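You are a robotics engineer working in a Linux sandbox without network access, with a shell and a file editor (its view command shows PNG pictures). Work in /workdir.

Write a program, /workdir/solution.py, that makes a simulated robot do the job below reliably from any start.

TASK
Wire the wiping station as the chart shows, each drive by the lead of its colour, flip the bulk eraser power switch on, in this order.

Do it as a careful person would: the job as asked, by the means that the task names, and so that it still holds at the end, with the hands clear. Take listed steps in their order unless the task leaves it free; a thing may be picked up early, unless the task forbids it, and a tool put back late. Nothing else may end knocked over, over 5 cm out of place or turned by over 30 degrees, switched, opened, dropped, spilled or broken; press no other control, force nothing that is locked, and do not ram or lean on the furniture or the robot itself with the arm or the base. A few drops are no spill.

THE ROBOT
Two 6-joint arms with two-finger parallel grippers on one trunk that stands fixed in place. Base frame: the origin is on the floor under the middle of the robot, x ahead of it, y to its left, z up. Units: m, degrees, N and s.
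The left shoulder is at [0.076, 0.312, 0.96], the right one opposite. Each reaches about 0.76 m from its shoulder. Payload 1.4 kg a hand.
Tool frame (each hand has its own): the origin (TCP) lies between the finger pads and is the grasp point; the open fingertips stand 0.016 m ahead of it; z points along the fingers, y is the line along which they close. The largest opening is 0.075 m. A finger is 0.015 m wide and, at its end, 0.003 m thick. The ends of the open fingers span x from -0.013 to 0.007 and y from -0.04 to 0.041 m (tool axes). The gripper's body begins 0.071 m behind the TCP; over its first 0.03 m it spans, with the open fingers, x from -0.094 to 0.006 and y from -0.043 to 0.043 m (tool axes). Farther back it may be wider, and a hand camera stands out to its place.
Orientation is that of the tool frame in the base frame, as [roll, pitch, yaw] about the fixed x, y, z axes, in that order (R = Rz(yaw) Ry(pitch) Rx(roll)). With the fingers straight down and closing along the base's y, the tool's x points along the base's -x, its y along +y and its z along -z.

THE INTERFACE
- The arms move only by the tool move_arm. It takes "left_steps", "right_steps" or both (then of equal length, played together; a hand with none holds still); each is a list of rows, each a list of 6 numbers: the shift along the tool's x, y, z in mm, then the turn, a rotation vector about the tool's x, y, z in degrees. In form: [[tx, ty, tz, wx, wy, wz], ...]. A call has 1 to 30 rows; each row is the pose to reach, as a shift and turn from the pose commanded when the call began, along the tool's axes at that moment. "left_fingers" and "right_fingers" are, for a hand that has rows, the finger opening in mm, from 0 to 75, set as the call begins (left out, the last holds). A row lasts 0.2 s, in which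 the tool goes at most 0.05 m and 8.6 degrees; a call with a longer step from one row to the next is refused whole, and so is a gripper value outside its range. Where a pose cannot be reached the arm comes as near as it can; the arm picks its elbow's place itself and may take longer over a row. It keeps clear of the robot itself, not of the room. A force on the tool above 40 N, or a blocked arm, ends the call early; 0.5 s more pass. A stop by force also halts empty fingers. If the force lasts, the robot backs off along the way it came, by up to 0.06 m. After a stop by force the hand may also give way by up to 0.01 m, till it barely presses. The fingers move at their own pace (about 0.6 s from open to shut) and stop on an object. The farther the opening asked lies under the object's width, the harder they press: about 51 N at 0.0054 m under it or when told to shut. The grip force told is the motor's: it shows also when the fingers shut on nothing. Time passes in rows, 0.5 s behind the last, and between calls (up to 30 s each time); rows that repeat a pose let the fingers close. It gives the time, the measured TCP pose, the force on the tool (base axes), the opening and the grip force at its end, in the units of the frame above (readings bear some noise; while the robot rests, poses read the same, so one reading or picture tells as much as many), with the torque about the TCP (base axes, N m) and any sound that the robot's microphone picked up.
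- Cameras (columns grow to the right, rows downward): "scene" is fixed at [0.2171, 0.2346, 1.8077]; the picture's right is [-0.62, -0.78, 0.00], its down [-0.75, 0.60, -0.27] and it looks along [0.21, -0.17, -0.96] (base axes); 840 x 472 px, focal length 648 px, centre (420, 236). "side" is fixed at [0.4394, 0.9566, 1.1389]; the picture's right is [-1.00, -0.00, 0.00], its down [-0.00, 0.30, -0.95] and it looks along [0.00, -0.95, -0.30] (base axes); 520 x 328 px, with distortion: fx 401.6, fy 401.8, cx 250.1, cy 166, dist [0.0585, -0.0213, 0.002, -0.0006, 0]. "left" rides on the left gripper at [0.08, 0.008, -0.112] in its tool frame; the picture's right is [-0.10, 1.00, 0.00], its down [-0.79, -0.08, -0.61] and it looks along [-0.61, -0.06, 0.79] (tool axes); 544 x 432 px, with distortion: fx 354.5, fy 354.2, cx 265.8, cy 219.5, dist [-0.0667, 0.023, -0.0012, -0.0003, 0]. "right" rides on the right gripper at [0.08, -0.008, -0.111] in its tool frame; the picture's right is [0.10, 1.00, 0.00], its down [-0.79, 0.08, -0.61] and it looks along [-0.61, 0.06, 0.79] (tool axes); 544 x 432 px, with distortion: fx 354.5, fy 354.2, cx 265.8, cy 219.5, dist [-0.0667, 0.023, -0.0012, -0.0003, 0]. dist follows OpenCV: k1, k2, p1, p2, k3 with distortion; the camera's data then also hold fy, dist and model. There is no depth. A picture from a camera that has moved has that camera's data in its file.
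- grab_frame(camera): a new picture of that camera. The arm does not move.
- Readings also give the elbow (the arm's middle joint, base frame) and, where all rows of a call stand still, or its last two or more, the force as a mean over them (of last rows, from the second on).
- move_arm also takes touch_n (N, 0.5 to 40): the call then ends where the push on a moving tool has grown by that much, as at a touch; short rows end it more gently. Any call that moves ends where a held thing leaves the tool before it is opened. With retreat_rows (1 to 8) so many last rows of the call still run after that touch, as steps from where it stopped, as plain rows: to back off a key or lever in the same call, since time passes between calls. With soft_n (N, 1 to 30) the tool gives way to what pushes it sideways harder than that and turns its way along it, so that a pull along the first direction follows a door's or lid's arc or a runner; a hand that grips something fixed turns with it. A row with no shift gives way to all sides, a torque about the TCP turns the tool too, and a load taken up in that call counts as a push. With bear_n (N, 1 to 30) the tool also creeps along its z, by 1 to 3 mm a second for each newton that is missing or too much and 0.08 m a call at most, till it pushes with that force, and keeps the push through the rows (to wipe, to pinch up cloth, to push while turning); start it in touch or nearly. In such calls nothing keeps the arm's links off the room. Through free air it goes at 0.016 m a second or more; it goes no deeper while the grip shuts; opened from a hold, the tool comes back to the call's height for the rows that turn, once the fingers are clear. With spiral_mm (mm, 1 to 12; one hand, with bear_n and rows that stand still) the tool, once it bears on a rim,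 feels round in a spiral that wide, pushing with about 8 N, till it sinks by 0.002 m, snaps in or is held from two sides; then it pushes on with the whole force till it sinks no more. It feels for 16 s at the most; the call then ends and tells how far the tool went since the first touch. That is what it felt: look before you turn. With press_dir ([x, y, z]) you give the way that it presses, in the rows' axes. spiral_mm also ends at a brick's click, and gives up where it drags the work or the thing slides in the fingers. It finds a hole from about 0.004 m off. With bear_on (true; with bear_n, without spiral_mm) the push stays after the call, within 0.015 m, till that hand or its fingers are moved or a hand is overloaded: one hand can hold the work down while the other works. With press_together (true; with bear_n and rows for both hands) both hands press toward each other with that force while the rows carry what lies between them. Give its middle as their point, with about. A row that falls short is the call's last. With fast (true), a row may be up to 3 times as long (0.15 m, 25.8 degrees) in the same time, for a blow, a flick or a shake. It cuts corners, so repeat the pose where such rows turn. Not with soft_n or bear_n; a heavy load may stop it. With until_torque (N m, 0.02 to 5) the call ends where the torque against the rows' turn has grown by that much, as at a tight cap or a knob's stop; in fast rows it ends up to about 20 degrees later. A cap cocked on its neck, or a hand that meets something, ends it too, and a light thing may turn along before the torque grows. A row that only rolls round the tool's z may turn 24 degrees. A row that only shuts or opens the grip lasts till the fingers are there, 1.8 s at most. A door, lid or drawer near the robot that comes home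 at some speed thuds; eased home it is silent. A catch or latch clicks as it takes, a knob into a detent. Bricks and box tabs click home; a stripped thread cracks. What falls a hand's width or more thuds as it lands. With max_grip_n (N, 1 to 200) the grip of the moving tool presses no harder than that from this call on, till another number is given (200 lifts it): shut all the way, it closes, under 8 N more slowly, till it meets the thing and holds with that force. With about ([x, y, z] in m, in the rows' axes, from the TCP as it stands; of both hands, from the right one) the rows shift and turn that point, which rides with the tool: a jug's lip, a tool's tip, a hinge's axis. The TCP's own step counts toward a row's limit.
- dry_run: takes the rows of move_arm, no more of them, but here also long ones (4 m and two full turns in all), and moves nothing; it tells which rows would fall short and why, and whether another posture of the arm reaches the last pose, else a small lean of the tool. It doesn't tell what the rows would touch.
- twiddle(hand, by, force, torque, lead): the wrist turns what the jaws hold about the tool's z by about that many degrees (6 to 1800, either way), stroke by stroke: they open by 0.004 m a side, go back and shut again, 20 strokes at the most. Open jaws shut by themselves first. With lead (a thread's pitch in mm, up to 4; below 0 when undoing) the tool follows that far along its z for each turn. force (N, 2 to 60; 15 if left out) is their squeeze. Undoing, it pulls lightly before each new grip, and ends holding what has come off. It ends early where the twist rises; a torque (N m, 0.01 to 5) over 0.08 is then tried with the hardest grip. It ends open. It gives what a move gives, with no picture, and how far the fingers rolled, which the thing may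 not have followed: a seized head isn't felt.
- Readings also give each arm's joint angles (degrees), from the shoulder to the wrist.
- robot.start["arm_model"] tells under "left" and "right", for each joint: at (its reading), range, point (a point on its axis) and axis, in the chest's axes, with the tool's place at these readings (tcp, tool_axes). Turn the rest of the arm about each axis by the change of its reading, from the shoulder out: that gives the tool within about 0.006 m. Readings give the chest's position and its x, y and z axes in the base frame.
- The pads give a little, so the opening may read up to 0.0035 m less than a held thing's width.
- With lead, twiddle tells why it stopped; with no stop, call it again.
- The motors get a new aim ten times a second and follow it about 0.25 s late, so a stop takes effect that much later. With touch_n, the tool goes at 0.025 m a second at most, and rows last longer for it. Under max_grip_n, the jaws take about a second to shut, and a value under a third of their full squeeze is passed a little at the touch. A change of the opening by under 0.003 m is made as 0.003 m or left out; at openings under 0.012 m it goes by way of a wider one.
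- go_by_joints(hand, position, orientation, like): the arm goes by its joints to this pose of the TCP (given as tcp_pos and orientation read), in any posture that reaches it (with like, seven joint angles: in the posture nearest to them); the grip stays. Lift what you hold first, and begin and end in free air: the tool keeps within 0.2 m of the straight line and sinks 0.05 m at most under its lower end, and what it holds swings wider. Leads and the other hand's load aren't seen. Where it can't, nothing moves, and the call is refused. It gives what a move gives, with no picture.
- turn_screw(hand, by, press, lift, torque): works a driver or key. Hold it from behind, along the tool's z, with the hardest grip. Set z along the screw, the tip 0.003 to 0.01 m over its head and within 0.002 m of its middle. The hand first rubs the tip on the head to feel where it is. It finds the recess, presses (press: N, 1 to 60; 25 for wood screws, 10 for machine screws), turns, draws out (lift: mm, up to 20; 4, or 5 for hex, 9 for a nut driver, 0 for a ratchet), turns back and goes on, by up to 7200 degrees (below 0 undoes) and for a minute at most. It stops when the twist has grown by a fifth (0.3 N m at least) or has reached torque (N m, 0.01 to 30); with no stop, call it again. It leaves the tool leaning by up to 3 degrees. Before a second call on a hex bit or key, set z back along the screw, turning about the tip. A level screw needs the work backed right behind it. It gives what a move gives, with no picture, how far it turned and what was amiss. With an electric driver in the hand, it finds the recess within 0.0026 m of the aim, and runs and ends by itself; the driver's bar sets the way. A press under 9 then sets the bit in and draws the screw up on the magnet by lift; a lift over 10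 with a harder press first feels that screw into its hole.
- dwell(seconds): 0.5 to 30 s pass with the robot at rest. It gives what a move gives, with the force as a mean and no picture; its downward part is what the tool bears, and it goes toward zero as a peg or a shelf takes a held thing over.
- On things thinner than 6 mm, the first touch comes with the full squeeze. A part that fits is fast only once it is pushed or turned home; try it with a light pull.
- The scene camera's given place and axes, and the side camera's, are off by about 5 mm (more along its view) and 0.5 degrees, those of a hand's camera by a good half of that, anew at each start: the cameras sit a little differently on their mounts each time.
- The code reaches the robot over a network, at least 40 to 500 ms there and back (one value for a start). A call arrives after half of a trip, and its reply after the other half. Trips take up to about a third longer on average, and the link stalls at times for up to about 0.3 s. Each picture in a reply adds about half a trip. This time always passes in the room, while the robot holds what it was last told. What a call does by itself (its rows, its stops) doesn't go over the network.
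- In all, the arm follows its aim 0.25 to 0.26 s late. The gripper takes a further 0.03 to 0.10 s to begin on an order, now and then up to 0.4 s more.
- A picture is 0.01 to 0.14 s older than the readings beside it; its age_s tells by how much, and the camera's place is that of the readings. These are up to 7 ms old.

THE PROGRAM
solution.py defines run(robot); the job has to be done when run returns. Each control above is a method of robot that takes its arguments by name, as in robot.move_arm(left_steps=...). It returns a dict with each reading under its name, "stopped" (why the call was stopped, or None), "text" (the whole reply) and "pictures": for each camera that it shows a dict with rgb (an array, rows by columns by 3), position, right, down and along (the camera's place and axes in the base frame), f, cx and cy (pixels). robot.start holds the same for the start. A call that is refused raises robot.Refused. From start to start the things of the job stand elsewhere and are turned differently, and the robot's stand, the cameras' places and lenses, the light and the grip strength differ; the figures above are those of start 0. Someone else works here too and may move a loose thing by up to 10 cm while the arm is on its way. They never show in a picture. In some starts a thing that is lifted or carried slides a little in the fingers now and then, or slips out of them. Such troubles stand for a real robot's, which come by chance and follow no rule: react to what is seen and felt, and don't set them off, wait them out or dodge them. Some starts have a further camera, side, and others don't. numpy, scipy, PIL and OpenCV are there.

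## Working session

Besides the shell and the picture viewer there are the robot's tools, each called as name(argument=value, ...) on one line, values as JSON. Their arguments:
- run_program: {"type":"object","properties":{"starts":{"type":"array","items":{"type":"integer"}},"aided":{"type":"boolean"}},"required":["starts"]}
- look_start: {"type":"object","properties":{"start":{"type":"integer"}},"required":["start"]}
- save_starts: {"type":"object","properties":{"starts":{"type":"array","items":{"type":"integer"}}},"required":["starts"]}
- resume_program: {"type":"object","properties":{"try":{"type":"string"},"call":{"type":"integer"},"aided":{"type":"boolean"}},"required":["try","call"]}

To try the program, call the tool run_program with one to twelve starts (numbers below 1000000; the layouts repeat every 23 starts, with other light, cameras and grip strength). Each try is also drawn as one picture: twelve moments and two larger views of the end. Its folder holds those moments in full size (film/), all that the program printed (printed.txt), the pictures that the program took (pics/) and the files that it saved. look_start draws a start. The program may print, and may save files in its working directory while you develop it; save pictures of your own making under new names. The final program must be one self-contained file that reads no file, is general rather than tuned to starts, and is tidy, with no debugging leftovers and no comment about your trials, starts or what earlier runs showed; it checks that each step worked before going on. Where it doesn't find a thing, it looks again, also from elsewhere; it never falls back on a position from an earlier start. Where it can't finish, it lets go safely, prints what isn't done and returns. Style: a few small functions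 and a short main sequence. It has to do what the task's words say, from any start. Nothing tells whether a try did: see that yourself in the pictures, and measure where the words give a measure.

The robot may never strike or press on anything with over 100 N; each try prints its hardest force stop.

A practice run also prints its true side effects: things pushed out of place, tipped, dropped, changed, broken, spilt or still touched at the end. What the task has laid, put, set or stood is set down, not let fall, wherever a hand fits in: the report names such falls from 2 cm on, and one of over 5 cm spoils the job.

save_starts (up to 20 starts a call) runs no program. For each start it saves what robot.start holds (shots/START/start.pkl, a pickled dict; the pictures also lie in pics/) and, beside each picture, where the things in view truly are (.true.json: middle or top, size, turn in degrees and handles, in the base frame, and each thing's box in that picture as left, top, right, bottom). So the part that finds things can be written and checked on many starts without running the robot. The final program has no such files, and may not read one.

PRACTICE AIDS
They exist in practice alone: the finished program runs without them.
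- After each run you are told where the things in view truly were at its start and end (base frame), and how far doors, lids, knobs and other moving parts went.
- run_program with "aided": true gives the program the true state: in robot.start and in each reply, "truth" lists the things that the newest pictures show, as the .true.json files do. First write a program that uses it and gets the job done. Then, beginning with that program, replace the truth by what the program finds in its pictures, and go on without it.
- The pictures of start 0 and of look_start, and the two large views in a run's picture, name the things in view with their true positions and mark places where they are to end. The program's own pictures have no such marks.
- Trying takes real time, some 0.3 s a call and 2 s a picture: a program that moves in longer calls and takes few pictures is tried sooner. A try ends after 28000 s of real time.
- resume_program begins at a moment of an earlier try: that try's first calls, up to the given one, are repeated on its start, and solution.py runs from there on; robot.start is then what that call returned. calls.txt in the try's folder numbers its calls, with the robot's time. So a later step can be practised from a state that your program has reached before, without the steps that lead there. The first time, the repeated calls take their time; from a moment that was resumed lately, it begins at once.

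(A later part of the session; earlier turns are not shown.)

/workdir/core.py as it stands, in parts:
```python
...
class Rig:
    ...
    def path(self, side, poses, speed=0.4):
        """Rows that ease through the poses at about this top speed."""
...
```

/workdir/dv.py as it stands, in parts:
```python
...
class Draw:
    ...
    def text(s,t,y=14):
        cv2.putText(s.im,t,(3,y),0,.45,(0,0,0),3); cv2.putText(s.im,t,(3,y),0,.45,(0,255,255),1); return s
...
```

```bash
cd /workdir; cat job.py
```

```text
from plug import *
from leads import *
from chart import *

GRIP = np.array([-0.0038, 0, 0.0117])
LEAN = 59
SNUG = np.array([-0.002, 0, -0.0023])
HANG = np.array([0.395, 0.03, 0.875])
SEARCH = np.array([[0, 0, 0], [0, 0, 1], [-3, 0, 2], [0, 3, -1], [3, 0, 3], [0, -3, -2], [0, 0, 0]]) / 100
NIP = 15
PATIENCE = 2400


def heading_of(T):
    return np.degrees(np.arctan2(-T[0, 1], T[1, 1]))


def lean_of(T):
    return np.degrees(np.arctan2(norm(T[:2, 2]), -T[2, 2]))


def grasp(point, heading, back=0.0, rise=0.0, lean=LEAN):
    """The tool's pose for holding an upright plug at this point, or back from there and above."""
    return tool(point + rot(0, 0, heading) @ [-back, 0, rise], heading, lean) @ frame(-GRIP)


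HELD = inv(grasp(np.zeros(3), 0))


class Lost(Exception):
    """A hand has lost its end of the lead, or has to take it anew."""

    def __init__(self, side):
        self.side = side


class Arms(Rig):
    """The rig with its hand cameras, calibrated on the fingers, and with what the hands hold."""

    def __init__(self, robot):
        self.told, self.mount, self.holds = {}, {}, {}
        for side in SIDES:
            picture, hand = robot.start["pictures"][side], read_pose(robot.start, side)
            self.told[side] = inv(hand) @ placed(picture)
            view = View(picture, hand, self.told[side])
            view.free[330:] = 0
            hand = fit([view], fingers(robot.start[side + "_grip_width"]), hand, [0.003, 0.003, 0.004] + [0.3] * 3, (25, 8, 3))[0]
            self.mount[side] = inv(hand) @ placed(picture)
        super().__init__(robot)

    def play(self, paths, fingers=None, squeeze=200):
        for side in fingers or {}:
            self.holds.pop(side, None)
        done = super().play(paths, fingers, squeeze)
        for side, thing in list(self.holds.items()):
            if self.width(side) < {"cable": 0.0009, "plug": 0.013}[thing]:
                print("SLIPPED", side, thing, self.width(side))  #D
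                del self.holds[side]
                raise Lost(side)
        return done

    def wait(self, seconds):
        self.state = self.robot.dwell(seconds=seconds)

    def lag(self, side):
        """How far the hand is held above its aim."""
        return self.pose(side)[2, 3] - self.aimed(side)[2, 3]

    def look(self, side):
        picture = self.robot.grab_frame(camera=side)["pictures"][side]
        return View(picture, self.corrected(side, placed(picture) @ inv(self.told[side])), self.mount[side], self.width(side))

    def look_past_fingers(self, side, T):
        """One view from T, put together from a picture with shut and one with open fingers."""
        self.play({side: self.path(side, [T]) + [joints(side, T)] * 2}, {side: 0})
        shut = self.look(side)
        self.grip(side, 75)
        view = self.look(side)
        both, fill = shut.free * view.free > 0, shut.free > view.free
        gain = np.where(shut.rgb[fill] > 250, 1, view.rgb[both].mean(0) / shut.rgb[both].mean(0))
        view.rgb[fill], view.free[fill] = shut.rgb[fill] * gain, 1
        return view

    def together(self, poses, speed=0.3):
        """Moves both arms through their poses in the same time."""
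        paths = {side: np.array(self.path(side, poses[side], speed)) for side in poses}
        count = max(map(len, paths.values()))
        for side, path in paths.items():
            rows, times = np.r_[[self.aim[side]], path], np.linspace(0, len(path), count + 1)[1:]
            paths[side] = list(np.array([np.interp(times, range(len(rows)), q) for q in rows.T]).T)
        return self.play(paths)


def home(side):
    return tool([0.3, 0.35 * SIGN[side], 1.04], 0, 30)


def leave_start(arms):
    """Brings both hands home, over whatever stands beside the table."""
    ways = {side: [home(side)] for side in SIDES}
    for side in SIDES:
        y = arms.pose(side)[1, 3]
        if abs(y) > 0.45:
            ways[side][:0] = tool([0.22, y, 1.13], 15 * SIGN[side], 55), up(home(side), 0.08)
    arms.together(ways, 0.4)


def watching(point, heading, distance=0.09):
    return grasp(point, heading, distance, distance, 45)


class Station:
    """The poses of the rack and, in its axes, of the hub, what goes where, and what is plugged in."""

    def __init__(self):
        self.rack, self.hub, self.drives, self.ports, self.seated = None, None, None, None, set()

    def find(self, arms, side):
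        """Finds the rack and the hub from above; gives the view that shows them, or None."""
        for point in ((0.37, 0.04, 0.96), (0.35, 0.08, 0.97), (0.38, 0, 0.95), (0.36, 0.04, 1.0)):
            view = arms.look_past_fingers(side, tool(point, 0, 22))
            rack, order, quality = find_rack(view)
            hub, digits = find_hub(view, rack @ frame([-0.105, 0, -0.0755]), (0.04, 0.07))
            print("survey", side, rack[:3, 3], turn_of(rack), order, quality, (inv(rack) @ hub)[:3, 3], turn_of(hub), digits)  #D
            if quality > 0.7 and digits >= 5 and order == (self.drives or order):
                self.rack, self.hub, self.drives = rack, inv(rack) @ hub, order
                return view

    def sights(self, arms, side):
        """An arm's joint readings in three postures, each with the hand's pose as seen in the rack's axes."""
        view, s = self.find(arms, side), SIGN[side]
        if view is None:
            return []
        seen = [(view, self.rack)]
        for T in (watching(HANG, -55 * s), grasp(self.rack[:3, 3] + [-0.08, 0, 0.06], 20 * s)):
            arms.move(side, T)
            view = arms.look(side)
            rack, quality = fit([view], rack_parts(self.drives), self.rack, [0.012] * 3 + [3] * 3, (60, 40, 20, 8, 3))
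            print("  sight", rack[:3, 3], turn_of(rack), quality)  #D
            seen += [(view, rack)] * int(quality > 0.7)
        return [(side, joints(side, view.hand), inv(rack) @ view.hand) for view, rack in seen]

    def survey(self, arms):
        """Reads the chart, and finds the station and by it the errors of the joints' readings."""
        for attempt in range(3):
            sights, self.drives = [], None
            for side in SIDES:
                sights += self.sights(arms, side)
                for y, yaw in np.array([(0.05, 0), (0.15, -10)]) * SIGN[side]:
                    self.ports = self.ports or read_chart(arms.look_past_fingers(side, tool([0.43, y, 1.07], yaw, 40)))
                arms.move(side, home(side))
            offsets, rack, misfit = calibrate(sights)
            print("CALIBRATED", offsets, rack[:3, 3], turn_of(rack), misfit, len(sights), self.ports)  #D
            if self.ports and len(sights) >= 6 - attempt and misfit < 3 + attempt:
                arms.correct(offsets)
                self.rack, self.table = rack, rack[2, 3] - 0.104
                return True
        return False

    def socket(self, colour, end):
        if end == "drive":
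            return self.rack @ frame(DRIVES[self.drives.index(colour)])
        return self.rack @ self.hub @ frame(PORTS[self.ports.index(colour)] if end == "hub" else SWITCH)

    def refit(self, view, end, clear=False):
        """Corrects the station's pose from a close view of the drives and of the hub's digits; False if it does not show."""
        level = frame(self.rack[:3, 3], rot(0, 0, turn_of(self.rack)[2]))
        rack, quality = fit([view], rack_parts(self.drives), level, [0.005] * 3 + [0.7, 0.7, 1.5], (30, 15, 8, 3))
        if clear and quality < 0.5:
            rack, quality = fit([view], rack_parts(self.drives), level, [0.015] * 3 + [1, 1, 3], (60, 40, 20, 8, 3))
        self.dbg = f"{quality:.2f} {(rack[:3, 3] * 1000).round(1)} {turn_of(rack).round(1)}"  #D
        if quality > 0.5:
            self.rack = rack
        if end == "drive":
            return quality > 0.4
        if clear:
            hub = find_hub(view, self.rack @ self.hub, (0.02, 0.018))[0]
            hub, digits = fit_digits(view, hub, [0.005, 0.005, 0.003, 0.3, 0.1, 1.5])
            change = inv(self.rack @ self.hub) @ hub
            self.dbg += f" n{digits} {(change[:3, 3] * 1000).round(1)}"  #D
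            if digits >= 3 and abs(change[2, 3]) < 0.0025:
                self.hub = self.hub @ frame(change[:3, 3] * [1, 1, 0], rot(0, 0, turn_of(change)[2]))
        else:
            hub, digits = fit_digits(view, self.rack @ self.hub, [0.001 if quality > 0.5 else 0.003] * 3 + [0.15, 0.1, 0.3])
            self.dbg += f" n{digits} {((hub - self.rack @ self.hub)[:3, 3] * 1000).round(1)}"  #D
            self.rack = hub @ inv(self.hub)
        return quality > 0.4 or digits >= 3

    def clear_of_leads(self, side, T):
        """T, shifted outward to where the camera can rise and sink without hooking a wired lead."""
        gap = SIGN[side] * (at(T, HAND[-2])[1] - self.rack[1, 3])
        return frame([0, SIGN[side] * np.clip(0.24 - gap, 0, 0.08), 0]) @ T


def drawn_back(side, T):
    """T, drawn back until the arm is well short of stretched, where its friction would read as a large force."""
    return max((frame([-back, 0, 0]) @ T for back in np.arange(0, 0.1, 0.005)), key=lambda P: min(joints(side, P)[2], BEND + 28))


def touch_table(arms, side, T):
    """Lowers the fingertips to T and on until the table holds them back, and gives its height."""
    bearing = lambda depth, force: pushing(side, up(T, -depth), FINGERTIP, [0, 0, -force])
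    give = T[2, 3] - forward(side, bearing(0, 8))[2, 3]
    rows = arms.path(side, [T], 0.06) + [bearing(0, force) for force in (2, 4, 6)]
    for depth in (0.003, 0.009, 0.015):
        arms.play({side: rows + [bearing(depth, 8)] * 2})
        if arms.lag(side) > 0.85 * give + 0.001:
            break
        rows = []
    return min(at(arms.pose(side), [[0.006, 0, 0.016], [-0.007, 0, 0.016]])[:, 2])


def pinch(arms, side, station, plan, misses):
    """Takes a lead lightly by its cable and lifts it a little; False if the fingers have none, or two."""
    opening, trim = float(np.clip(2000 * plan.room - 18, 14, 36)), np.zeros(3)
    astray = 0.025 + 0.005 * min(misses, 4)
    way_out = [drawn_back(side, station.clear_of_leads(side, up(plan.pose, dz))) for dz in (0.05, 0.11)]
    arms.move(side, *way_out[::-1], drawn_back(side, up(plan.pose, 0.05)), fingers=75)
    view = arms.look(side)
    T = aim_pinch(view, plan, astray)
    for attempt in range(3):
        if T is None:
            break
        arms.move(side, frame(trim) @ up(T, 0.02), fingers=opening, settle=plan.room < 0.02)
        height, now = touch_table(arms, side, frame(trim) @ T), arms.pose(side)
        T = aim_pinch(view, plan._replace(pose=up(T, height - at(T, FINGERTIP)[2])), astray)
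        if T is None:
            break
        off = at(inv(now), T[:3, 3])
        print("  touch", round(height, 4), "off", off, opening)  #D
        if abs(off[1]) * 1000 > max(opening / 2 - 7, 3) and attempt < 2:
            trim += now[:3, 1] * off[1] * [0.8, 0.8, 0]
            arms.move(side, up(now, 0.02))
            continue
        arms.play({side: [joints(side, up(arms.aimed(side), -0.004))] * 2}, {side: 12})
        if arms.grip(side, 0, NIP) > 0.004:
            arms.grip(side, 0, NIP)
        print("  post", arms.width(side), arms.state[side + "_grip_force"])  #D
        arms.move(side, drawn_back(side, up(now, 0.055)), speed=0.15)
        print("  pinched", arms.width(side), arms.state[side + "_grip_force"])  #D
        if 0.0012 < arms.width(side) < 0.0045:
            arms.move(side, *way_out, speed=0.2)
            arms.holds[side] = "cable"
            return True
        arms.move(side, up(now, 0.01))
        arms.grip(side, opening)
        break
    arms.move(side, drawn_back(side, up(plan.pose, 0.05)), *way_out)
    return False


def lay_down(arms, side, station, fast=False):
    """Lays what a hand may still hold on the table: at its side, or before the hub if it is fast in a drive."""
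    print("LAY DOWN", side)  #D
    arms.holds.pop(side, None)
    s, z = SIGN[side], min(arms.aimed(side)[2, 3], 1.08)
    x, far, near = (station.rack[0, 3] - 0.2, 0, 0) if fast else (0.43, 0.33 * s, 0.24 * s)
    high = tool([x, 0.04 + far, z], 0, np.interp(z, (0.85, 1.08), (10, 50)))
    arms.move(side, high, tool([x, 0.04 + near, station.table + 0.03], 0, 20), speed=0.2)
    arms.grip(side, 40)
    arms.move(side, up(arms.aimed(side), 0.1), home(side))


def pick_lead(arms, station, colours, sides):
    """Looks over the table until a hand has pinched one of these leads behind a plug; gives the hand and the pinch."""
    missed = []
    for x, y in ((0.49, 0.35), (0.42, 0.2), (0.51, 0.27)):
        for side in list(sides):
            s = SIGN[side]
            for _ in range(4):
                view = arms.look_past_fingers(side, tool([x, 0.04 + y * s, 0.93], -90 * s, -8))
                middle = [x + 0.03, 0.04 + (y - 0.12) * s, station.table + 0.003]
                plan = plan_pinch(side, view, middle, colours, station.rack, station.rack @ station.hub, missed)
                if not plan:
                    sides.reverse()
                    break
                print("plan", side, plan.colour, plan.pose[:3, 3], plan.way, round(plan.room, 3), np.round(plan_pinch.dbg[:3], 1))  #D
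                if pinch(arms, side, station, plan, len(missed)):
                    if plan.way:
                        return side, plan
                    lay_down(arms, side, station)
                missed.append(at(plan.pose, FINGERTIP))
                arms.move(side, tool([0.45, 0.04 + y * s, 0.93], 0, 0))
            arms.move(side, home(side))
    return None, None


def find_held(views):
    """The pose in the hand of a plug that the fingers have centred: how far ahead and how high its edges show."""
    shifts, score = np.moveaxis(np.mgrid[-0.02:0.0141:0.001, -0.0006:0.0007:0.0006, -0.014:0.011:0.0003], 0, -1).reshape(-1, 3), 0
    points = np.linspace(CREASES[:, [0, 1, 2]], CREASES[:, [0, 3, 4]], 7, axis=1) / 1000
    for view in views:
        rgb = cv2.GaussianBlur(np.sqrt(view.rgb), (0, 0), 0.8)
        pixels = view.pixels(at(view.hand @ HELD, shifts[:, None, None] + points))
        along = pixels[0, :, -1] - pixels[0, :, 0]
        gx, gy = (sample(cv2.Sobel(rgb, cv2.CV_32F, *d), pixels).mean(2) for d in ((1, 0), (0, 1)))
        score += np.log(norm(gx * along[:, 1:] - gy * along[:, :1], axis=2) / norm(along, axis=1) + 3) @ CREASES[:, 5]
    return HELD @ frame(shifts[score.argmax()] * [1, 0, 1])


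def facing(side, plug):
    """The heading, of the two, at which this hand takes the plug by its narrow sides."""
    return (heading_of(plug) + 55 * SIGN[side] + 90) % 180 - 90 - 55 * SIGN[side]


def present(arms, side, plug):
    """Turns and shifts the other hand if this one cannot take the plug that hangs from it; True if it did."""
    other, s = OTHER[side], SIGN[side]
    moves = [frame(HANG, rot(0, 0, turn)) @ frame(-plug[:3, 3]) for turn in range(-90, 91, 5)]
    strain = lambda M: abs(facing(side, M @ plug) + 50 * s)
    holding = lambda T: abs(heading_of(T) - 45 * s) + 20 * max(4 - slack(other, T), 0)
< truncated lines 312-407 >
... = "plug"
            return True
        lean += 1.5 * (not 0.005 < arms.width(side) < 0.02)
        arms.grip(side, 60)
        arms.move(side, before, speed=0.2)
        if lean_of(plug) < 165 and attempt % 2:
            comb(arms, side, plug)
    return False


def raised(side):
    """The pose in which the other end of a lead, held by a plug, hangs ready."""
    return grasp(HANG + [0.028, 0.035 * SIGN[side], 0.285], -70 * SIGN[side])


def ready(side):
    return grasp(HANG + [0.02, 0.09 * SIGN[side], 0.14], -30 * SIGN[side])


def hand_over(arms, side, plan):
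    """From a pinched cable to the far plug in the other hand, with the near plug hanging from it."""
    other, s = OTHER[side], SIGN[side]
    place = lambda x, y, z, yaw, lean: tool(HANG + [x, y * s, z], yaw * s, lean)
    (x, y), top = arms.aimed(side)[:2, 3].clip([0.42, -0.31], [0.48, 0.39]), 0.305 - plan.way
    arms.move(side, tool([x, y, 0.95], 0.6 * heading_of(plan.pose), 15), tool([x, y, 1.12], 0, 50), speed=0.25)
    arms.wait(1)
    arms.robot.grab_frame(camera="scene")  #D
    arms.together({side: [place(-0.01, 0.24, top, -10, 50), place(-0.035, 0.035, top, -50, 60)], other: [watching(HANG, 70 * s)]}, 0.25)
    if not catch(arms, other, plan.colour):
        return False
    arms.together({side: [place(0, 0.11, 0.15, -60, 60), place(-0.008, 0.012, plan.way + 0.005, -60, 70)],
                   other: [place(0, -0.08, 0.13, 70, LEAN), raised(other)]}, 0.2)
    arms.grip(side, 75)
    return True


class Reaching:
    """A hand at a socket or the switch. Places are those of the tip of what it holds, in the target's axes."""

    def __init__(self, arms, side, station, colour, end, held=HELD):
        self.arms, self.side, self.station, self.target = arms, side, station, (colour, end)
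        self.held, self.socket = held, station.socket(colour, end)
        self.trim, self.level, self.pull, self.drift = np.array([0, -0.001 * SIGN[side], 0]), 0, 4.2, 0

    def pose(self, place, tilt=0):
        return self.socket @ frame(place, rot(0, tilt, 0)) @ frame(-TIP) @ inv(self.held)

    def place(self):
        return at(inv(self.socket) @ self.arms.pose(self.side) @ self.held, TIP)

    def row(self, place, force, going=(0, 0, 0), tilt=0):
        """Joint aims for exerting a force at a place, with what the joints' friction takes when the tip is on its way."""
        T = self.pose(place, tilt)
        way = joints(self.side, self.pose(place + 0.001 * np.array(going), tilt)) - joints(self.side, T)
        return pushing(self.side, T, at(self.held, TIP), self.socket[:3, :3] @ force) + FRICTION * np.tanh(way / 0.03)

    def look(self, clear=False):
        view = self.arms.look(self.side)
        self.sighted = self.station.refit(view, self.target[1], clear)
        self.seen = inv(self.station.socket(*self.target)) @ view.hand
        print("  ", *self.target, self.arms.robot.tag, "q", self.station.dbg, "miss", (self.miss() * 1000).round(1), turn_of(self.seen @ self.held).round(1), self.arms.heard, self.arms.robot.near(str(self.target[0]), view.hand @ self.held))  #D
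        return view

    def miss(self):
        return at(self.seen @ self.held, TIP) - [0, 0, self.level]

    def approach(self, *places):
        """Looks at the target from these places, and gives the views."""
        views = []
        for place in places:
            self.arms.move(self.side, self.pose(place), speed=0.25)
            views.append(self.look(clear=True))
            self.socket = self.station.socket(*self.target)
        return views


class Plugging(Reaching):
    """A held plug at its socket."""

    def entered(self):
        x, y, z = self.miss()
        return abs(x) < 0.007 and abs(y) < 0.003 and -0.012 < z < -0.0013

    def land(self, place, first):
        """Sets the tip down. The first time tells how high the surface shows."""
        self.landed = place + self.trim
        lift = [] if first else [self.pose(self.place() + [0, 0, 0.016])]
        hover = self.arms.path(self.side, lift + [self.pose(self.landed + [0, 0, 0.007])], 0.15)
        self.arms.play({self.side: hover + shake(hover[-1]) + [self.row(self.landed, [0, 0, -f], (0, 0, -1)) for f in (0, 2, 4, 4)]})
        self.look()
        x, _, z = self.miss()
        if first and (abs(z) < 0.0013 or x > 0.005 and abs(z) < 0.0025):
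            self.level = z
        self.trim = np.clip(self.trim + (place - self.miss()) * [1, 1, 0] * (0.9 if first else 0.6), -0.012, 0.012)

    def draw_back(self):
        """Drags the tip over the socket's mouth and presses; the next drag allows for how this one fell short or strayed."""
        x, y, _ = self.miss()
        ways = np.r_[np.arange(0, x + 0.009, 0.0015), x + 0.009]
        rows = [self.row(self.landed - [way, 0, 0], [-self.pull, 0, -4], (-1, 0, 0)) for way in ways]
        presses = ((0.007, 7), (0.002, 10), (0, 10), (0, 10), (0, 4))
        self.arms.play({self.side: rows + [self.row(self.landed - [x + way, 0, 0], [0, 0, -f], (0, 0, -1)) for way, f in presses]})
        self.look()
        self.pull = min(self.pull + 0.7 * (self.miss()[0] > -0.003), 7)
        self.drift = np.clip(0.65 * (self.miss()[1] - y), -0.002, 0.002)

    def enter(self, aside):
        """Measures how the plug sits in the fingers, sets it down behind the socket and draws it back until it drops in."""
        self.held, self.level = find_held(self.approach((-0.04, 0, 0.035), (0.006, 0, 0.016))), 0
        print("   held", ((inv(HELD) @ self.held)[:3, 3] * 1000).round(1), self.arms.width(self.side))  #D
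        for attempt, behind in enumerate((0.008, 0.006, 0.006, 0.008, 0.006, 0.007)):
            if not self.sighted:
                break
            self.land(np.array([behind, aside - self.drift, 0]), attempt == 0)
            x, y, z = self.miss()
            if not self.entered() and -0.001 < x < 0.014 and abs(y - aside + self.drift) < 0.0012 and z > -0.003:
                self.draw_back()
            if self.entered():
                return True
        return False

    def seat(self):
        """Pushes the entered plug home, rocking it more and more, until it snaps in."""
        for force, rock in ((18, -4), (21, -8), (22, 8), (24, -10), (24, 10), (27, -7), (28, 7)):
            if "snap" in self.arms.heard or not self.entered():
                break
            place = self.place() - [0, 0, 0.002]
            steps = ((0.5, 0), (1, 0), (1, 0.4), (1, 0.7), (1, 1), (1, 1), (1, -0.2), (1, -0.5), (0.5, 0), (0, 0), (0, 0))
            self.arms.play({self.side: [self.row(place, [0, 0, -share * force], tilt=tilt * rock) for share, tilt in steps]})
            print("SEAT", force, self.arms.heard)  #D
            if "snap" not in self.arms.heard:
                self.look()
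        return "snap" in self.arms.heard

    def pull_out(self, *forces):
        """Draws the plug out of the socket; False if it is fast."""
        for force in forces:
            place = self.place()
            steps = ((0, 0.5), (0, 1), (0, 1), (0, 1), (0.01, 0.5), (0.025, 0))
            self.arms.play({self.side: [self.row(place + [0, 0, z], [0, 0, share * force]) for z, share in steps]})
            print("PULL", force, self.place() - place, self.arms.heard)  #D
            if self.place()[2] > place[2] + 0.012:
                return True
        self.arms.move(self.side, self.pose(place))
        return False

    def leave(self):
        self.arms.play({self.side: [joints(self.side, self.arms.pose(self.side))]}, {self.side: 32})
        self.arms.move(self.side, self.pose((-0.035, 0, 0.002)), self.pose((-0.08, 0, 0.035)), home(self.side), speed=0.3)


def plug_in(arms, side, station, colour, end):
    """Puts the held plug into its socket and lets go of it."""
    plug, arms.heard = Plugging(arms, side, station, colour, end), ""
    if (end, arms.robot.force_hang.get(end, 0)) == (end, 1):  #D
        arms.robot.force_hang[end] = 0; plug.approach((-0.04, 0, 0.035), (0.006, 0, 0.016)); raise Lost(side)  #D
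    for aside in (0, 0.0007, -0.0007):
        if plug.enter(aside) and plug.seat() or not plug.pull_out(7, 11) and plug.entered():
            station.seated.add((colour, end))
            return plug.leave()
    raise Lost(side)


def beside(station, colour, side):
    """Where this hand waits with its end of a lead while the other works at the drive."""
    return grasp(station.socket(colour, "drive")[:3, 3] + [-0.045, 0.135 * SIGN[side], 0.12], -45 * SIGN[side], lean=55)


def unplug(arms, side, station, colour):
    """Takes a lead's plug out of its drive again."""
    print("UNPLUG", side, colour)  #D
    plug = Plugging(arms, side, station, colour, "drive")
    arms.move(side, plug.pose((-0.08, 0, 0.035)), fingers=36)
    plug.approach((-0.04, 0, 0.015), (-0.025, 0, 0))
    arms.move(side, plug.pose((0.003, 0, -0.005)), speed=0.15, settle=True)
    if 0.015 < arms.grip(side, 0) < 0.0175 and plug.pull_out(18, 27):
        arms.holds[side] = "plug"
        station.seated.remove((colour, "drive"))
    else:
        plug.leave()


def drive_hand(station, colour):
    """The hand that takes a lead's end to its drive, so that both ends are in easy reach."""
    reach = lambda side, end: slack(side, station.socket(colour, end) @ frame([0, 0, 0.03]) @ inv(HELD))
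    return max(SIDES, key=lambda side: min(reach(side, "drive"), reach(OTHER[side], "hub")))


def connect(arms, station, colour):
    """With one plug in each hand: the drive's end first, then the hub's."""
    side = drive_hand(station, colour)
    other = OTHER[side]
    drive, port = station.socket(colour, "drive")[:3, 3], station.socket(colour, "hub")[:3, 3]
    arms.together({side: [ready(side), grasp(drive + [-0.08, 0, 0.11], 0)],
                   other: [ready(other), beside(station, colour, other)]}, 0.25)
    plug_in(arms, side, station, colour, "drive")
    arms.move(other, grasp(port + [-0.07, 0, 0.13], 0), speed=0.25)
    plug_in(arms, other, station, colour, "hub")


def hang_again(arms, station, colour, side):
    """Lets this hand's end of the lead hang from the other hand once more, pulled straight; False if that hand has no plug."""
    other = OTHER[side]
    print("HANG AGAIN", side, arms.holds)  #D
    if side not in arms.holds:
        arms.grip(side, 40)
    if (colour, "drive") in station.seated:
        arms.move(side, up(arms.aimed(side), 0.04), ready(side), beside(station, colour, side))
        unplug(arms, other, station, colour)
    if arms.holds.get(other) != "plug":
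        return False
    arms.together({k: [up(arms.aimed(k), 0.04), ready(k)] for k in SIDES}, 0.2)
    low = grasp(HANG, -60 * SIGN[side], 0, 0.02) if side in arms.holds else watching(HANG, -60 * SIGN[side])
    arms.together({other: [raised(other)], side: [low]}, 0.2)
    if side in arms.holds:
        tug(arms, side, low)
    return True


def wire(arms, station, side, plan):
    """From a pinched lead to both its ends in their sockets; where that fails, it is laid down and this gives False."""
    for attempt in range(5):
        try:
            hanging = hang_again(arms, station, plan.colour, side) if attempt else hand_over(arms, side, plan)
            if hanging and attempt < 4 and catch(arms, side, plan.colour):
                arms.robot.check("both", arms, station, plan.colour, side)  #D
                connect(arms, station, plan.colour)
                return True
            if (plan.colour, "drive") not in station.seated:
                break
        except Lost as lost:
            side = lost.side
    let_go(arms, station, (plan.colour, "drive") in station.seated)
    return False


def let_go(arms, station, fast):
    """Frees both hands, of which the last lays down what it holds: before the hub if the lead's other end is fast."""
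    order, arms.holds = sorted(SIDES, key=lambda side: (side in arms.holds, arms.width(side) < 0.02)), {}
    arms.grip(order[0], 60)
    arms.move(order[0], arms.aimed(order[0]) @ frame([0, 0, -0.05]), home(order[0]))
    lay_down(arms, order[1], station, fast)


def tilt_lever(arms, side, station, swing, force):
    """Takes the switch's lever by its sides and tilts it over about its pivot, bearing on it so that the hub stays put."""
    hold = tool(rot(0, -25, 0) @ [0, 0, 0.017], 0, 55) @ frame([0.001, 0, -0.009])
    lever, start = Reaching(arms, side, station, None, "switch", inv(frame(TIP) @ hold)), np.array([-0.012, 0, 0.008])
    arms.move(side, lever.pose((-0.06, 0, 0.1)), fingers=30)
    lever.approach((-0.04, 0.02, 0.025))
    arms.move(side, lever.pose(start), settle=True)
    lever.look()
    aim = np.clip(0.6 * (start - lever.miss()), -0.005, 0.005)
    arms.move(side, lever.pose(aim), settle=True)
    lever.look()  #D
    if 0.01 < arms.grip(side, 0) < 0.018:
        lever.look()  #D
        steps = [(0, 0.5)] + [(angle, 1) for angle in np.linspace(0, swing, 10)] + [(swing, share) for share in (1, 0.5, 0, 0)]
        arms.play({side: [lever.row(aim, rot(0, angle - 25, 0) @ [0, 0, -share * force], tilt=angle) for angle, share in steps]})
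        lever.look()  #D
    arms.grip(side, 30)
    arms.move(side, arms.aimed(side) @ frame([0, 0, -0.05]), lever.pose((-0.06, 0, 0.1)), speed=0.25)


def switch_on(arms, station, side="right"):
    """Flips the switch, and looks from above whether its lever leans away from the robot."""
    for swing, force in ((40, 8), (46, 14), (52, 20), (52, 8)):
        arms.heard = ""
        tilt_lever(arms, side, station, swing, force)
        view = arms.look_past_fingers(side, tool([0.37, 0, 0.97], 0, 22))
        station.refit(view, "hub", True)
        lean = switch_lean(view, find_hub(view, station.rack @ station.hub, (0.03, 0.018))[0])
        print("SWITCH", force, arms.heard, station.dbg, lean)  #D
        on = lean > (-0.001 if "click" in arms.heard else 0.002)
        if on:
            break
    arms.move(side, home(side))
    return on


def run(robot):
    arms, station, sides = Arms(robot), Station(), list(SIDES)
    sides = sides[::robot.first]  #D
    leave_start(arms)
    if not station.survey(arms):
        return print("Nothing done: the station or its chart was not found.")
    robot.check("cal", arms, station)  #D
    todo = lambda: [colour for colour in station.ports if (colour, "hub") not in station.seated]
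    while todo() and arms.state["t"] < PATIENCE:
        side, plan = pick_lead(arms, station, [colour for colour in todo() if (colour, "drive") not in station.seated], sides)
        if not plan:
            break
        if not wire(arms, station, side, plan):
            station.find(arms, side)
            arms.move(side, home(side))
        robot.grab_frame(camera="scene"), robot.check("done", arms, station, plan.colour, side)  #D
    if todo():
        print("Not done: the leads", ", ".join(todo()), "are not wired, and the switch is still off.")
    elif not switch_on(arms, station):
        print("Not done: all leads are wired, but the switch is still off.")
```

```bash
cd /workdir; for s in 200 201 208; do echo == $s; ls runs/037_start$s runs/037_start$s/film; tail -3 runs/037_start$s/calls.txt | cut -c1-300; done; head -5 runs/037_start208/calls.txt | cut -c1-400; ls runs/037_start208/pics | wc -l; ls runs/037_start208/pics | tail -20; cat tmp/cl.py
```

```text
== 200
runs/037_start200:
calls.txt
film
film.png
pics
printed.txt
solution.py

runs/037_start200/film:
00_0s.png
01_38s.png
02_86s.png
03_112s.png
04_163s.png
05_235s.png
06_339s.png
07_482s.png
08_667s.png
09_792s.png
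10_927s.png
11_1029s.png
476 1026.5 s move_arm
477 1026.7 s grab_frame
478 1029.2 s move_arm
== 201
runs/037_start201:
calls.txt
film
film.png
pics
printed.txt
solution.py

runs/037_start201/film:
00_0s.png
01_24s.png
02_67s.png
03_97s.png
04_149s.png
05_191s.png
06_274s.png
07_341s.png
08_484s.png
09_599s.png
10_779s.png
11_832s.png
431 829.1 s move_arm
432 829.2 s grab_frame
433 831.6 s move_arm
== 208
runs/037_start208:
calls.txt
film
film.png
pics
printed.txt
solution.py

runs/037_start208/film:
00_0s.png
01_42s.png
02_71s.png
03_110s.png
04_159s.png
05_198s.png
06_282s.png
07_358s.png
08_494s.png
09_680s.png
10_757s.png
11_875s.png
427 872.4 s move_arm
428 872.5 s grab_frame
429 875.1 s move_arm
1 0.9 s go_by_joints
2 1.8 s go_by_joints
3 4.5 s move_arm
4 6.8 s move_arm
5 6.9 s grab_frame
278
448_left.json
448_left.png
450_left.json
450_left.png
456_right.json
456_right.png
458_right.json
458_right.png
460_right.json
460_right.png
462_right.json
462_right.png
469_right.json
469_right.png
471_right.json
471_right.png
478_right.json
478_right.png
480_right.json
480_right.png
import sys,glob,json,re,numpy as np
d,a,b=sys.argv[1],float(sys.argv[2]),float(sys.argv[3])
calls=[l.split() for l in open(d+'/calls.txt')]
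js=sorted(f for f in glob.glob(d+'/pics/*.json') if 'true' not in f)
js=[f for f in js if not f.split('/')[-1].startswith('000')]
k=0; out=''
for c in calls:
    t=float(c[1])
    if c[3]=='grab_frame':
        f=js[k] if k<len(js) else None; k+=1
        if a<=t<=b and f:
            j=json.load(open(f)); print(out,'|',c[0],t,f.split('/')[-1][:-5],np.round(j['position'],3),np.round(j['along'],2)); 
        out=''
    else: out+=c[3][0]
```

```bash
cd /workdir; sed -n 305,412p job.py; cat core.py
```

```text
def present(arms, side, plug):
    """Turns and shifts the other hand if this one cannot take the plug that hangs from it; True if it did."""
    other, s = OTHER[side], SIGN[side]
    moves = [frame(HANG, rot(0, 0, turn)) @ frame(-plug[:3, 3]) for turn in range(-90, 91, 5)]
    strain = lambda M: abs(facing(side, M @ plug) + 50 * s)
    holding = lambda T: abs(heading_of(T) - 45 * s) + 20 * max(4 - slack(other, T), 0)
    crowding = lambda M: 3 * max(40 - s * (heading_of(M @ arms.aimed(other)) - facing(side, M @ plug)), 0)
    move = min(moves, key=lambda M: max(strain(M), holding(M @ arms.aimed(other))) + 0.3 * strain(M) + crowding(M))
    if strain(np.eye(4)) < max(35, strain(move) + 12) and norm(plug[:3, 3] - HANG) < 0.055:
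        return False
    print("  present", turn_of(move), HANG - plug[:3, 3])  #D
    arms.together({other: [move @ arms.aimed(other)], side: [watching(HANG, heading_of(arms.aimed(side)))]}, 0.15)
    return True


def spot(arms, side, colour):
    """The pose of the hanging plug, from looks in two directions; None if it does not show."""
    headings, swinging = [3 - 100 * SIGN[side], 3 - 43 * SIGN[side]], True
    for attempt, shift in enumerate(SEARCH):
        seen = []
        for heading in headings:
            turn = np.linspace(heading_of(arms.aimed(side)), heading, 4)[1:]
            arms.move(side, *[watching(HANG + shift, angle) for angle in turn], fingers=75)
            if swinging:
                arms.wait(3)
            view, swinging = arms.look(side), False
            found, quality = find_plug(view, colour, frame(HANG + shift), 0.075, 42)
            print("  hang", found[:3, 3], round(facing(side, found)), round(180 - lean_of(found)), np.round(find_plug.dbg, 2), arms.robot.tag, arms.robot.near(colour, found))  #D
            seen += [(view, found)] * int(quality > 1.4)
        headings.reverse()
        if len(seen) == 2:
            plug, miss = cross_plug(*zip(*seen), colour)
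            print("  cross", plug[:3, 3], round(facing(side, plug)), turn_of(rot(0, 0, -facing(side, plug)) @ plug[:3, :3] @ rot(0, 0, 180 * (abs(facing(side, plug) - heading_of(plug)) % 360 > 90))).round(), round(miss * 1000, 1))  #D
            if miss < 0.004 + 0.001 * attempt:
                swinging = attempt < 5 and present(arms, side, plug)
                if not swinging:
                    return plug


def catching(side, plug, rise, lean):
    """The tool's pose for taking a hanging plug: it follows the plug's tilt as far as the arm and the cable let it."""
    heading = facing(side, plug)
    x, y, z = rot(0, 0, -heading) @ plug[:3, 2]
    roll, pitch = np.degrees(np.arctan2([-y, x], z))
    pitch = np.interp(pitch, (-20, -3, 0, 4, 8, 15), (-19, -1, 0, 4, 4, 10))
    turns = [rot(0, 0, heading) @ rot(a, 0, 0) @ rot(0, pitch, 0) for a in np.linspace(np.clip(roll, -35, 35), 0, 6)]
    return max((frame(plug[:3, 3], R) @ grasp(np.zeros(3), 0, -0.0035, rise, lean) for R in turns), key=lambda T: min(slack(side, T), 5))


def close_on(arms, side, T, widest):
    """Shuts the fingers on the plug, anew until it sits snugly; False if they do not have it by its narrow sides."""
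    for attempt in range(4):
        width = arms.grip(side, 0)
        view = arms.look(side)
        off = (inv(HELD) @ find_held([view]))[:3, 3] - SNUG
        print("CAUGHT", width, (off * 1000).round(1), arms.robot.tag, turn_of(inv(T) @ view.hand).round(1), arms.robot.near(arms.colour, view.hand @ HELD))  #D
        snug = norm(off / [0.005, 1, 0.003], np.inf) < 1 + 0.15 * attempt
        if not 0.0145 < width < widest + 0.0006 * (not snug):
            break
        if snug and width > 0.0153:
            return True
        arms.grip(side, 50)
        T = T @ HELD @ frame(0.9 * off) @ inv(HELD)
        arms.move(side, T, settle=True)
    return False


def tug(arms, side, T):
    """Pulls down from T on the lead that hangs from the other hand, which takes its kinks out, and lets go."""
    force = {"cable": 3, "plug": 6}[arms.holds[OTHER[side]]] * np.array([0.3, 0.6, 0.8, 1, 1, 1, 1])
    arms.play({side: [pushing(side, up(T, -0.005 * f), GRIP, [0, 0, -f]) for f in force]})
    arms.look(side)  #D
    arms.move(side, T, speed=0.1)
    arms.grip(side, 75)


def comb(arms, side, plug):
    """Closes the fingers loosely round a hanging cable, slides them down onto its plug and tugs."""
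    print("COMB", side)  #D
    fork = tool(np.r_[at(plug, [0, 0, 0.03])[:2], plug[2, 3] + 0.02], -60 * SIGN[side], 75) @ frame([0, 0, 0.02])
    arms.move(side, up(fork, 0.06) @ frame([0, 0, -0.07]), up(fork, 0.06), fingers=75, speed=0.25)
    arms.grip(side, 6)
    arms.look(side)  #D
    arms.move(side, fork, speed=0.1)
    tug(arms, side, fork)
    arms.move(side, fork @ frame([0, 0, -0.07]), speed=0.2)


def catch(arms, side, colour):
    """Takes the plug that hangs from the other hand."""
    lean, rise = LEAN + 1, 0.0025 if arms.holds[OTHER[side]] == "cable" else 0.005
    arms.colour = colour  #D
    for attempt in range(5):
        plug = spot(arms, side, colour)
        if plug is None:
            break
        T, heading = catching(side, plug, rise, lean), facing(side, plug)
        before = frame(rot(0, 0, heading) @ [-0.055, 0, 0.01]) @ T
        above = watching(plug[:3, 3], np.copysign(max(-SIGN[side] * heading, 40), -SIGN[side]), 0.075)
        arms.move(side, above, before, T, fingers=50, speed=0.25, settle=True)
        if close_on(arms, side, T, 0.0165 + 0.0001 * attempt):
            arms.holds[side] = "plug"
            return True
        lean += 1.5 * (not 0.005 < arms.width(side) < 0.02)
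        arms.grip(side, 60)
        arms.move(side, before, speed=0.2)
        if lean_of(plug) < 165 and attempt % 2:
from contextlib import suppress
import numpy as np
import cv2
from scipy.spatial.transform import Rotation

SIDES = ("left", "right")
SIGN = {"left": 1, "right": -1}
OTHER = {"left": "right", "right": "left"}
TABLE = 0.74


def rot(*degrees):
    return Rotation.from_rotvec(np.ravel(degrees), degrees=True).as_matrix()


def turn_of(R):
    return Rotation.from_matrix(R[:3, :3]).as_rotvec(degrees=True)


def frame(p=(0, 0, 0), R=np.eye(3)):
    T = np.eye(4)
    T[:3, :3], T[:3, 3] = R, p
    return T


def at(T, points):
    return np.asarray(points) @ T[:3, :3].T + T[:3, 3]


def up(T, dz):
    return frame([0, 0, dz]) @ T


inv = np.linalg.inv
norm = np.linalg.norm
DOWN = np.diag([-1.0, 1, -1])


def tool(p, yaw, lean):
    """Tool pose with the fingers leaning from straight down toward the heading yaw."""
    return frame(p, rot(0, 0, yaw) @ rot(0, -lean, 0) @ DOWN)


WRIST = np.array([-0.044, 0, -0.1663])
UPPER, FORE, NECK = 0.264, np.array([0.245, 0, 0.06]), 0.074
BEND = np.degrees(np.arctan2(FORE[2], FORE[0]))
LOW = np.array([-140, -88, BEND, -88, -88, -118])
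HIGH = np.array([140, 118, 175, 88, 88, 118])
STIFFNESS = np.array([80, 80, 80, 10, 10, 10])
FRICTION = np.array([0.35, 0.7, 1.0, 1.55, 1.2, 1.35])
STICTION = np.array([0.45, 1.1, -1.0, 1.1, 0.9, 1.2])


def base(side):
    return np.array([0.06, 0.3 * SIGN[side], 0.96])


def forward(side, q):
    fore, neck = q[1] + q[2] - 90, q[1] + q[2] + q[3] - 180
    wrist = [0.02, 0, 0] + rot(0, q[1], 0)[:, 2] * UPPER + rot(0, fore, 0) @ FORE - rot(0, neck, 0)[:, 2] * NECK
    R = Rotation.from_euler("ZYX", [q[0], neck, q[4]], degrees=True).as_matrix() @ rot(0, 0, q[5]) @ DOWN
    return frame(base(side) + rot(0, 0, q[0]) @ wrist - R @ WRIST, R)


def joints(side, T):
    """Joint angles for a tool pose; where it is too far away, those of the stretched arm."""
    wrist = at(T, WRIST) - base(side)
    pan = np.degrees(np.arctan2(wrist[1], wrist[0]))
    neck, roll, spin = Rotation.from_matrix(rot(0, 0, -pan) @ T[:3, :3] @ DOWN).as_euler("YXZ")
    out, high = np.hypot(*wrist[:2]) - 0.02 + NECK * np.sin(neck), wrist[2] + NECK * np.cos(neck)
    fore = norm(FORE)
    cos = np.clip((out ** 2 + high ** 2 - UPPER ** 2 - fore ** 2) / (2 * UPPER * fore), -1, 0.997)
    elbow = np.arccos(cos)
    lift = np.arctan2(out, high) - np.arctan2(fore * np.sin(elbow), UPPER + fore * cos)
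    return np.r_[pan, np.degrees([lift, elbow, neck - lift - elbow, roll, spin]) + [0, BEND, 180 - BEND, 0, 0]]


def slack(side, T):
    """Degrees left to the nearest joint limit."""
    q = joints(side, T)
    return np.minimum(q - LOW, HIGH - q).min()


def pushing(side, T, point, force):
    """Joint aims with which the soft arm stays at T and exerts force at a point of the tool."""
    q = joints(side, T)
    lever = [(at(forward(side, q + 0.01 * e), point) - at(forward(side, q), point)) / np.radians(0.01) for e in np.eye(6)]
    return q + np.degrees(np.array(lever) @ force / STIFFNESS)


def read_pose(state, side):
    return frame(state[side + "_tcp_pos"], Rotation.from_euler("xyz", state[side + "_orientation"], degrees=True).as_matrix())


class Rig:
    """The robot, with how far its joints lie off their readings, and the joint angles that each arm was last told."""

    def __init__(self, robot):
        self.robot, self.state, self.aim, self.heard = robot, robot.start, {}, ""
        self.offset = {side: np.zeros(6) for side in SIDES}
        for side in SIDES:
            self.anchor(side)

    def correct(self, offsets):
        self.aim = {side: self.aim[side] - self.offset[side] + offsets[side] for side in SIDES}
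        self.offset = offsets

    def corrected(self, side, T):
        return forward(side, joints(side, T) + self.offset[side])

    def pose(self, side):
        return self.corrected(side, read_pose(self.state, side))

    def aimed(self, side):
        return forward(side, self.aim[side])

    def width(self, side):
        return self.state[side + "_grip_width"]

    def anchor(self, side):
        """Tells the arm to be where it is, so that its aim is known."""
        self.aim[side] = joints(side, self.pose(side))
        with suppress(self.robot.Refused):
            self.state = self.robot.go_by_joints(hand=side, position=self.state[side + "_tcp_pos"],
                                                 orientation=self.state[side + "_orientation"])

    def steps(self, side, rows):
        """The arm's own form of rows of joint angles, of which the last becomes its aim."""
        told = np.clip(np.array(rows) - self.offset[side], LOW + [1, 1, 3, 1, 1, 1], HIGH - 1)
        begin, self.aim[side] = forward(side, self.aim[side] - self.offset[side]), told[-1] + self.offset[side]
        return [np.r_[S[:3, 3] * 1000, turn_of(S)].tolist() for S in (inv(begin) @ forward(side, q) for q in told)]

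    def play(self, paths, fingers=None, squeeze=200):
        """Runs rows of joint angles for one or both arms; False if the robot stopped early."""
        count = max(map(len, paths.values()))
        for first in range(0, count, 30):
            call = {side + "_fingers": mm for side, mm in (fingers or {}).items() if first == 0}
            if call:
                call["max_grip_n"] = squeeze
            for side, path in paths.items():
                call[side + "_steps"] = self.steps(side, (list(path) + [path[-1]] * count)[first:min(first + 30, count)])
            try:
                self.state = self.robot.move_arm(fast=True, **call)
            except self.robot.Refused:
                self.state = dict(self.state, stopped="refused", heard=None)
            self.heard += str(self.state.get("heard") or "")
            if self.state["stopped"] or "out of reach" in self.state["text"]:
                for side in paths:
                    self.anchor(side)
                return False
        return True

    def path(self, side, poses, speed=0.4):
        """Rows that ease through the poses at about this top speed."""
        knots = np.array([self.aim[side]] + [joints(side, T) for T in poses])
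        fine = np.concatenate([np.linspace(a, b, 12, endpoint=False) for a, b in zip(knots, knots[1:])] + [knots[-1:]])
        places = [forward(side, q) for q in fine]
        steps = [max(norm(a[:3, 3] - b[:3, 3]), norm(turn_of(inv(a) @ b)) * 0.0055, 1e-6)
                 for a, b in zip(places, places[1:])]
        way = np.r_[0, np.cumsum(steps)]
        count = int(np.ceil(way[-1] / (0.2 * speed) * 1.3))
        t = np.arange(1, count + 1) / count
        done = (t - 0.3 * np.sin(2 * np.pi * t) / (2 * np.pi)) * way[-1]
        return list(np.array([np.interp(done, way, q) for q in fine.T]).T)

    def move(self, side, *poses, speed=0.4, fingers=None, settle=False):
        """Goes through the poses; after a stop, once more from a little higher."""
        for attempt in range(2):
            rows = self.path(side, [up(self.aimed(side), 0.02)] * attempt + list(poses), speed)
            rows += shake(rows[-1]) if settle else []
            if self.play({side: rows}, None if fingers is None else {side: fingers}):
                break

    def grip(self, side, mm, squeeze=200):
        self.play({side: [self.aim[side]]}, {side: mm}, squeeze)
        return self.width(side)


def shake(q):
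    """A dying shake about q, which frees the joints from their stiction."""
    return [q + a * STICTION for a in (1.4, 1.4, -1.2, -1.2, 1.0, 1.0, -0.8, -0.8, 0.6, 0.6, 0)]
```

```bash
cd /workdir; cat > tmp/endsheet.py <<'EOF'
import sys,glob,os,numpy as np
from PIL import Image, ImageDraw
starts=sys.argv[2:]
tiles=[]
for s in starts:
    d=f'runs/037_start{s}'
    fs=sorted(glob.glob(d+'/pics/*_right.png'),key=lambda f:int(os.path.basename(f).split('_')[0]))
    im=Image.open(fs[-1]).convert('RGB')
    a=np.asarray(im).astype(float)
    a=255*np.clip(a/np.percentile(a,99),0,1)**0.7
    im=Image.fromarray(a.astype('uint8')).resize((816,648),Image.LANCZOS)
    ImageDraw.Draw(im).text((5,5),f'{s} {os.path.basename(fs[-1])}',fill=(255,0,0))
    tiles.append(im)
W=2; H=(len(tiles)+1)//2
o=Image.new('RGB',(816*W,648*H))
for i,t in enumerate(tiles): o.paste(t,(816*(i%W),648*(i//W)))
o.save(sys.argv[1])
EOF
python3 tmp/endsheet.py tmp/end_a.png 202 203 204 205; python3 tmp/endsheet.py tmp/end_b.png 207 208 209 210; python3 tmp/endsheet.py tmp/end_c.png 211 200 201 206
```

```text
(no output)
```

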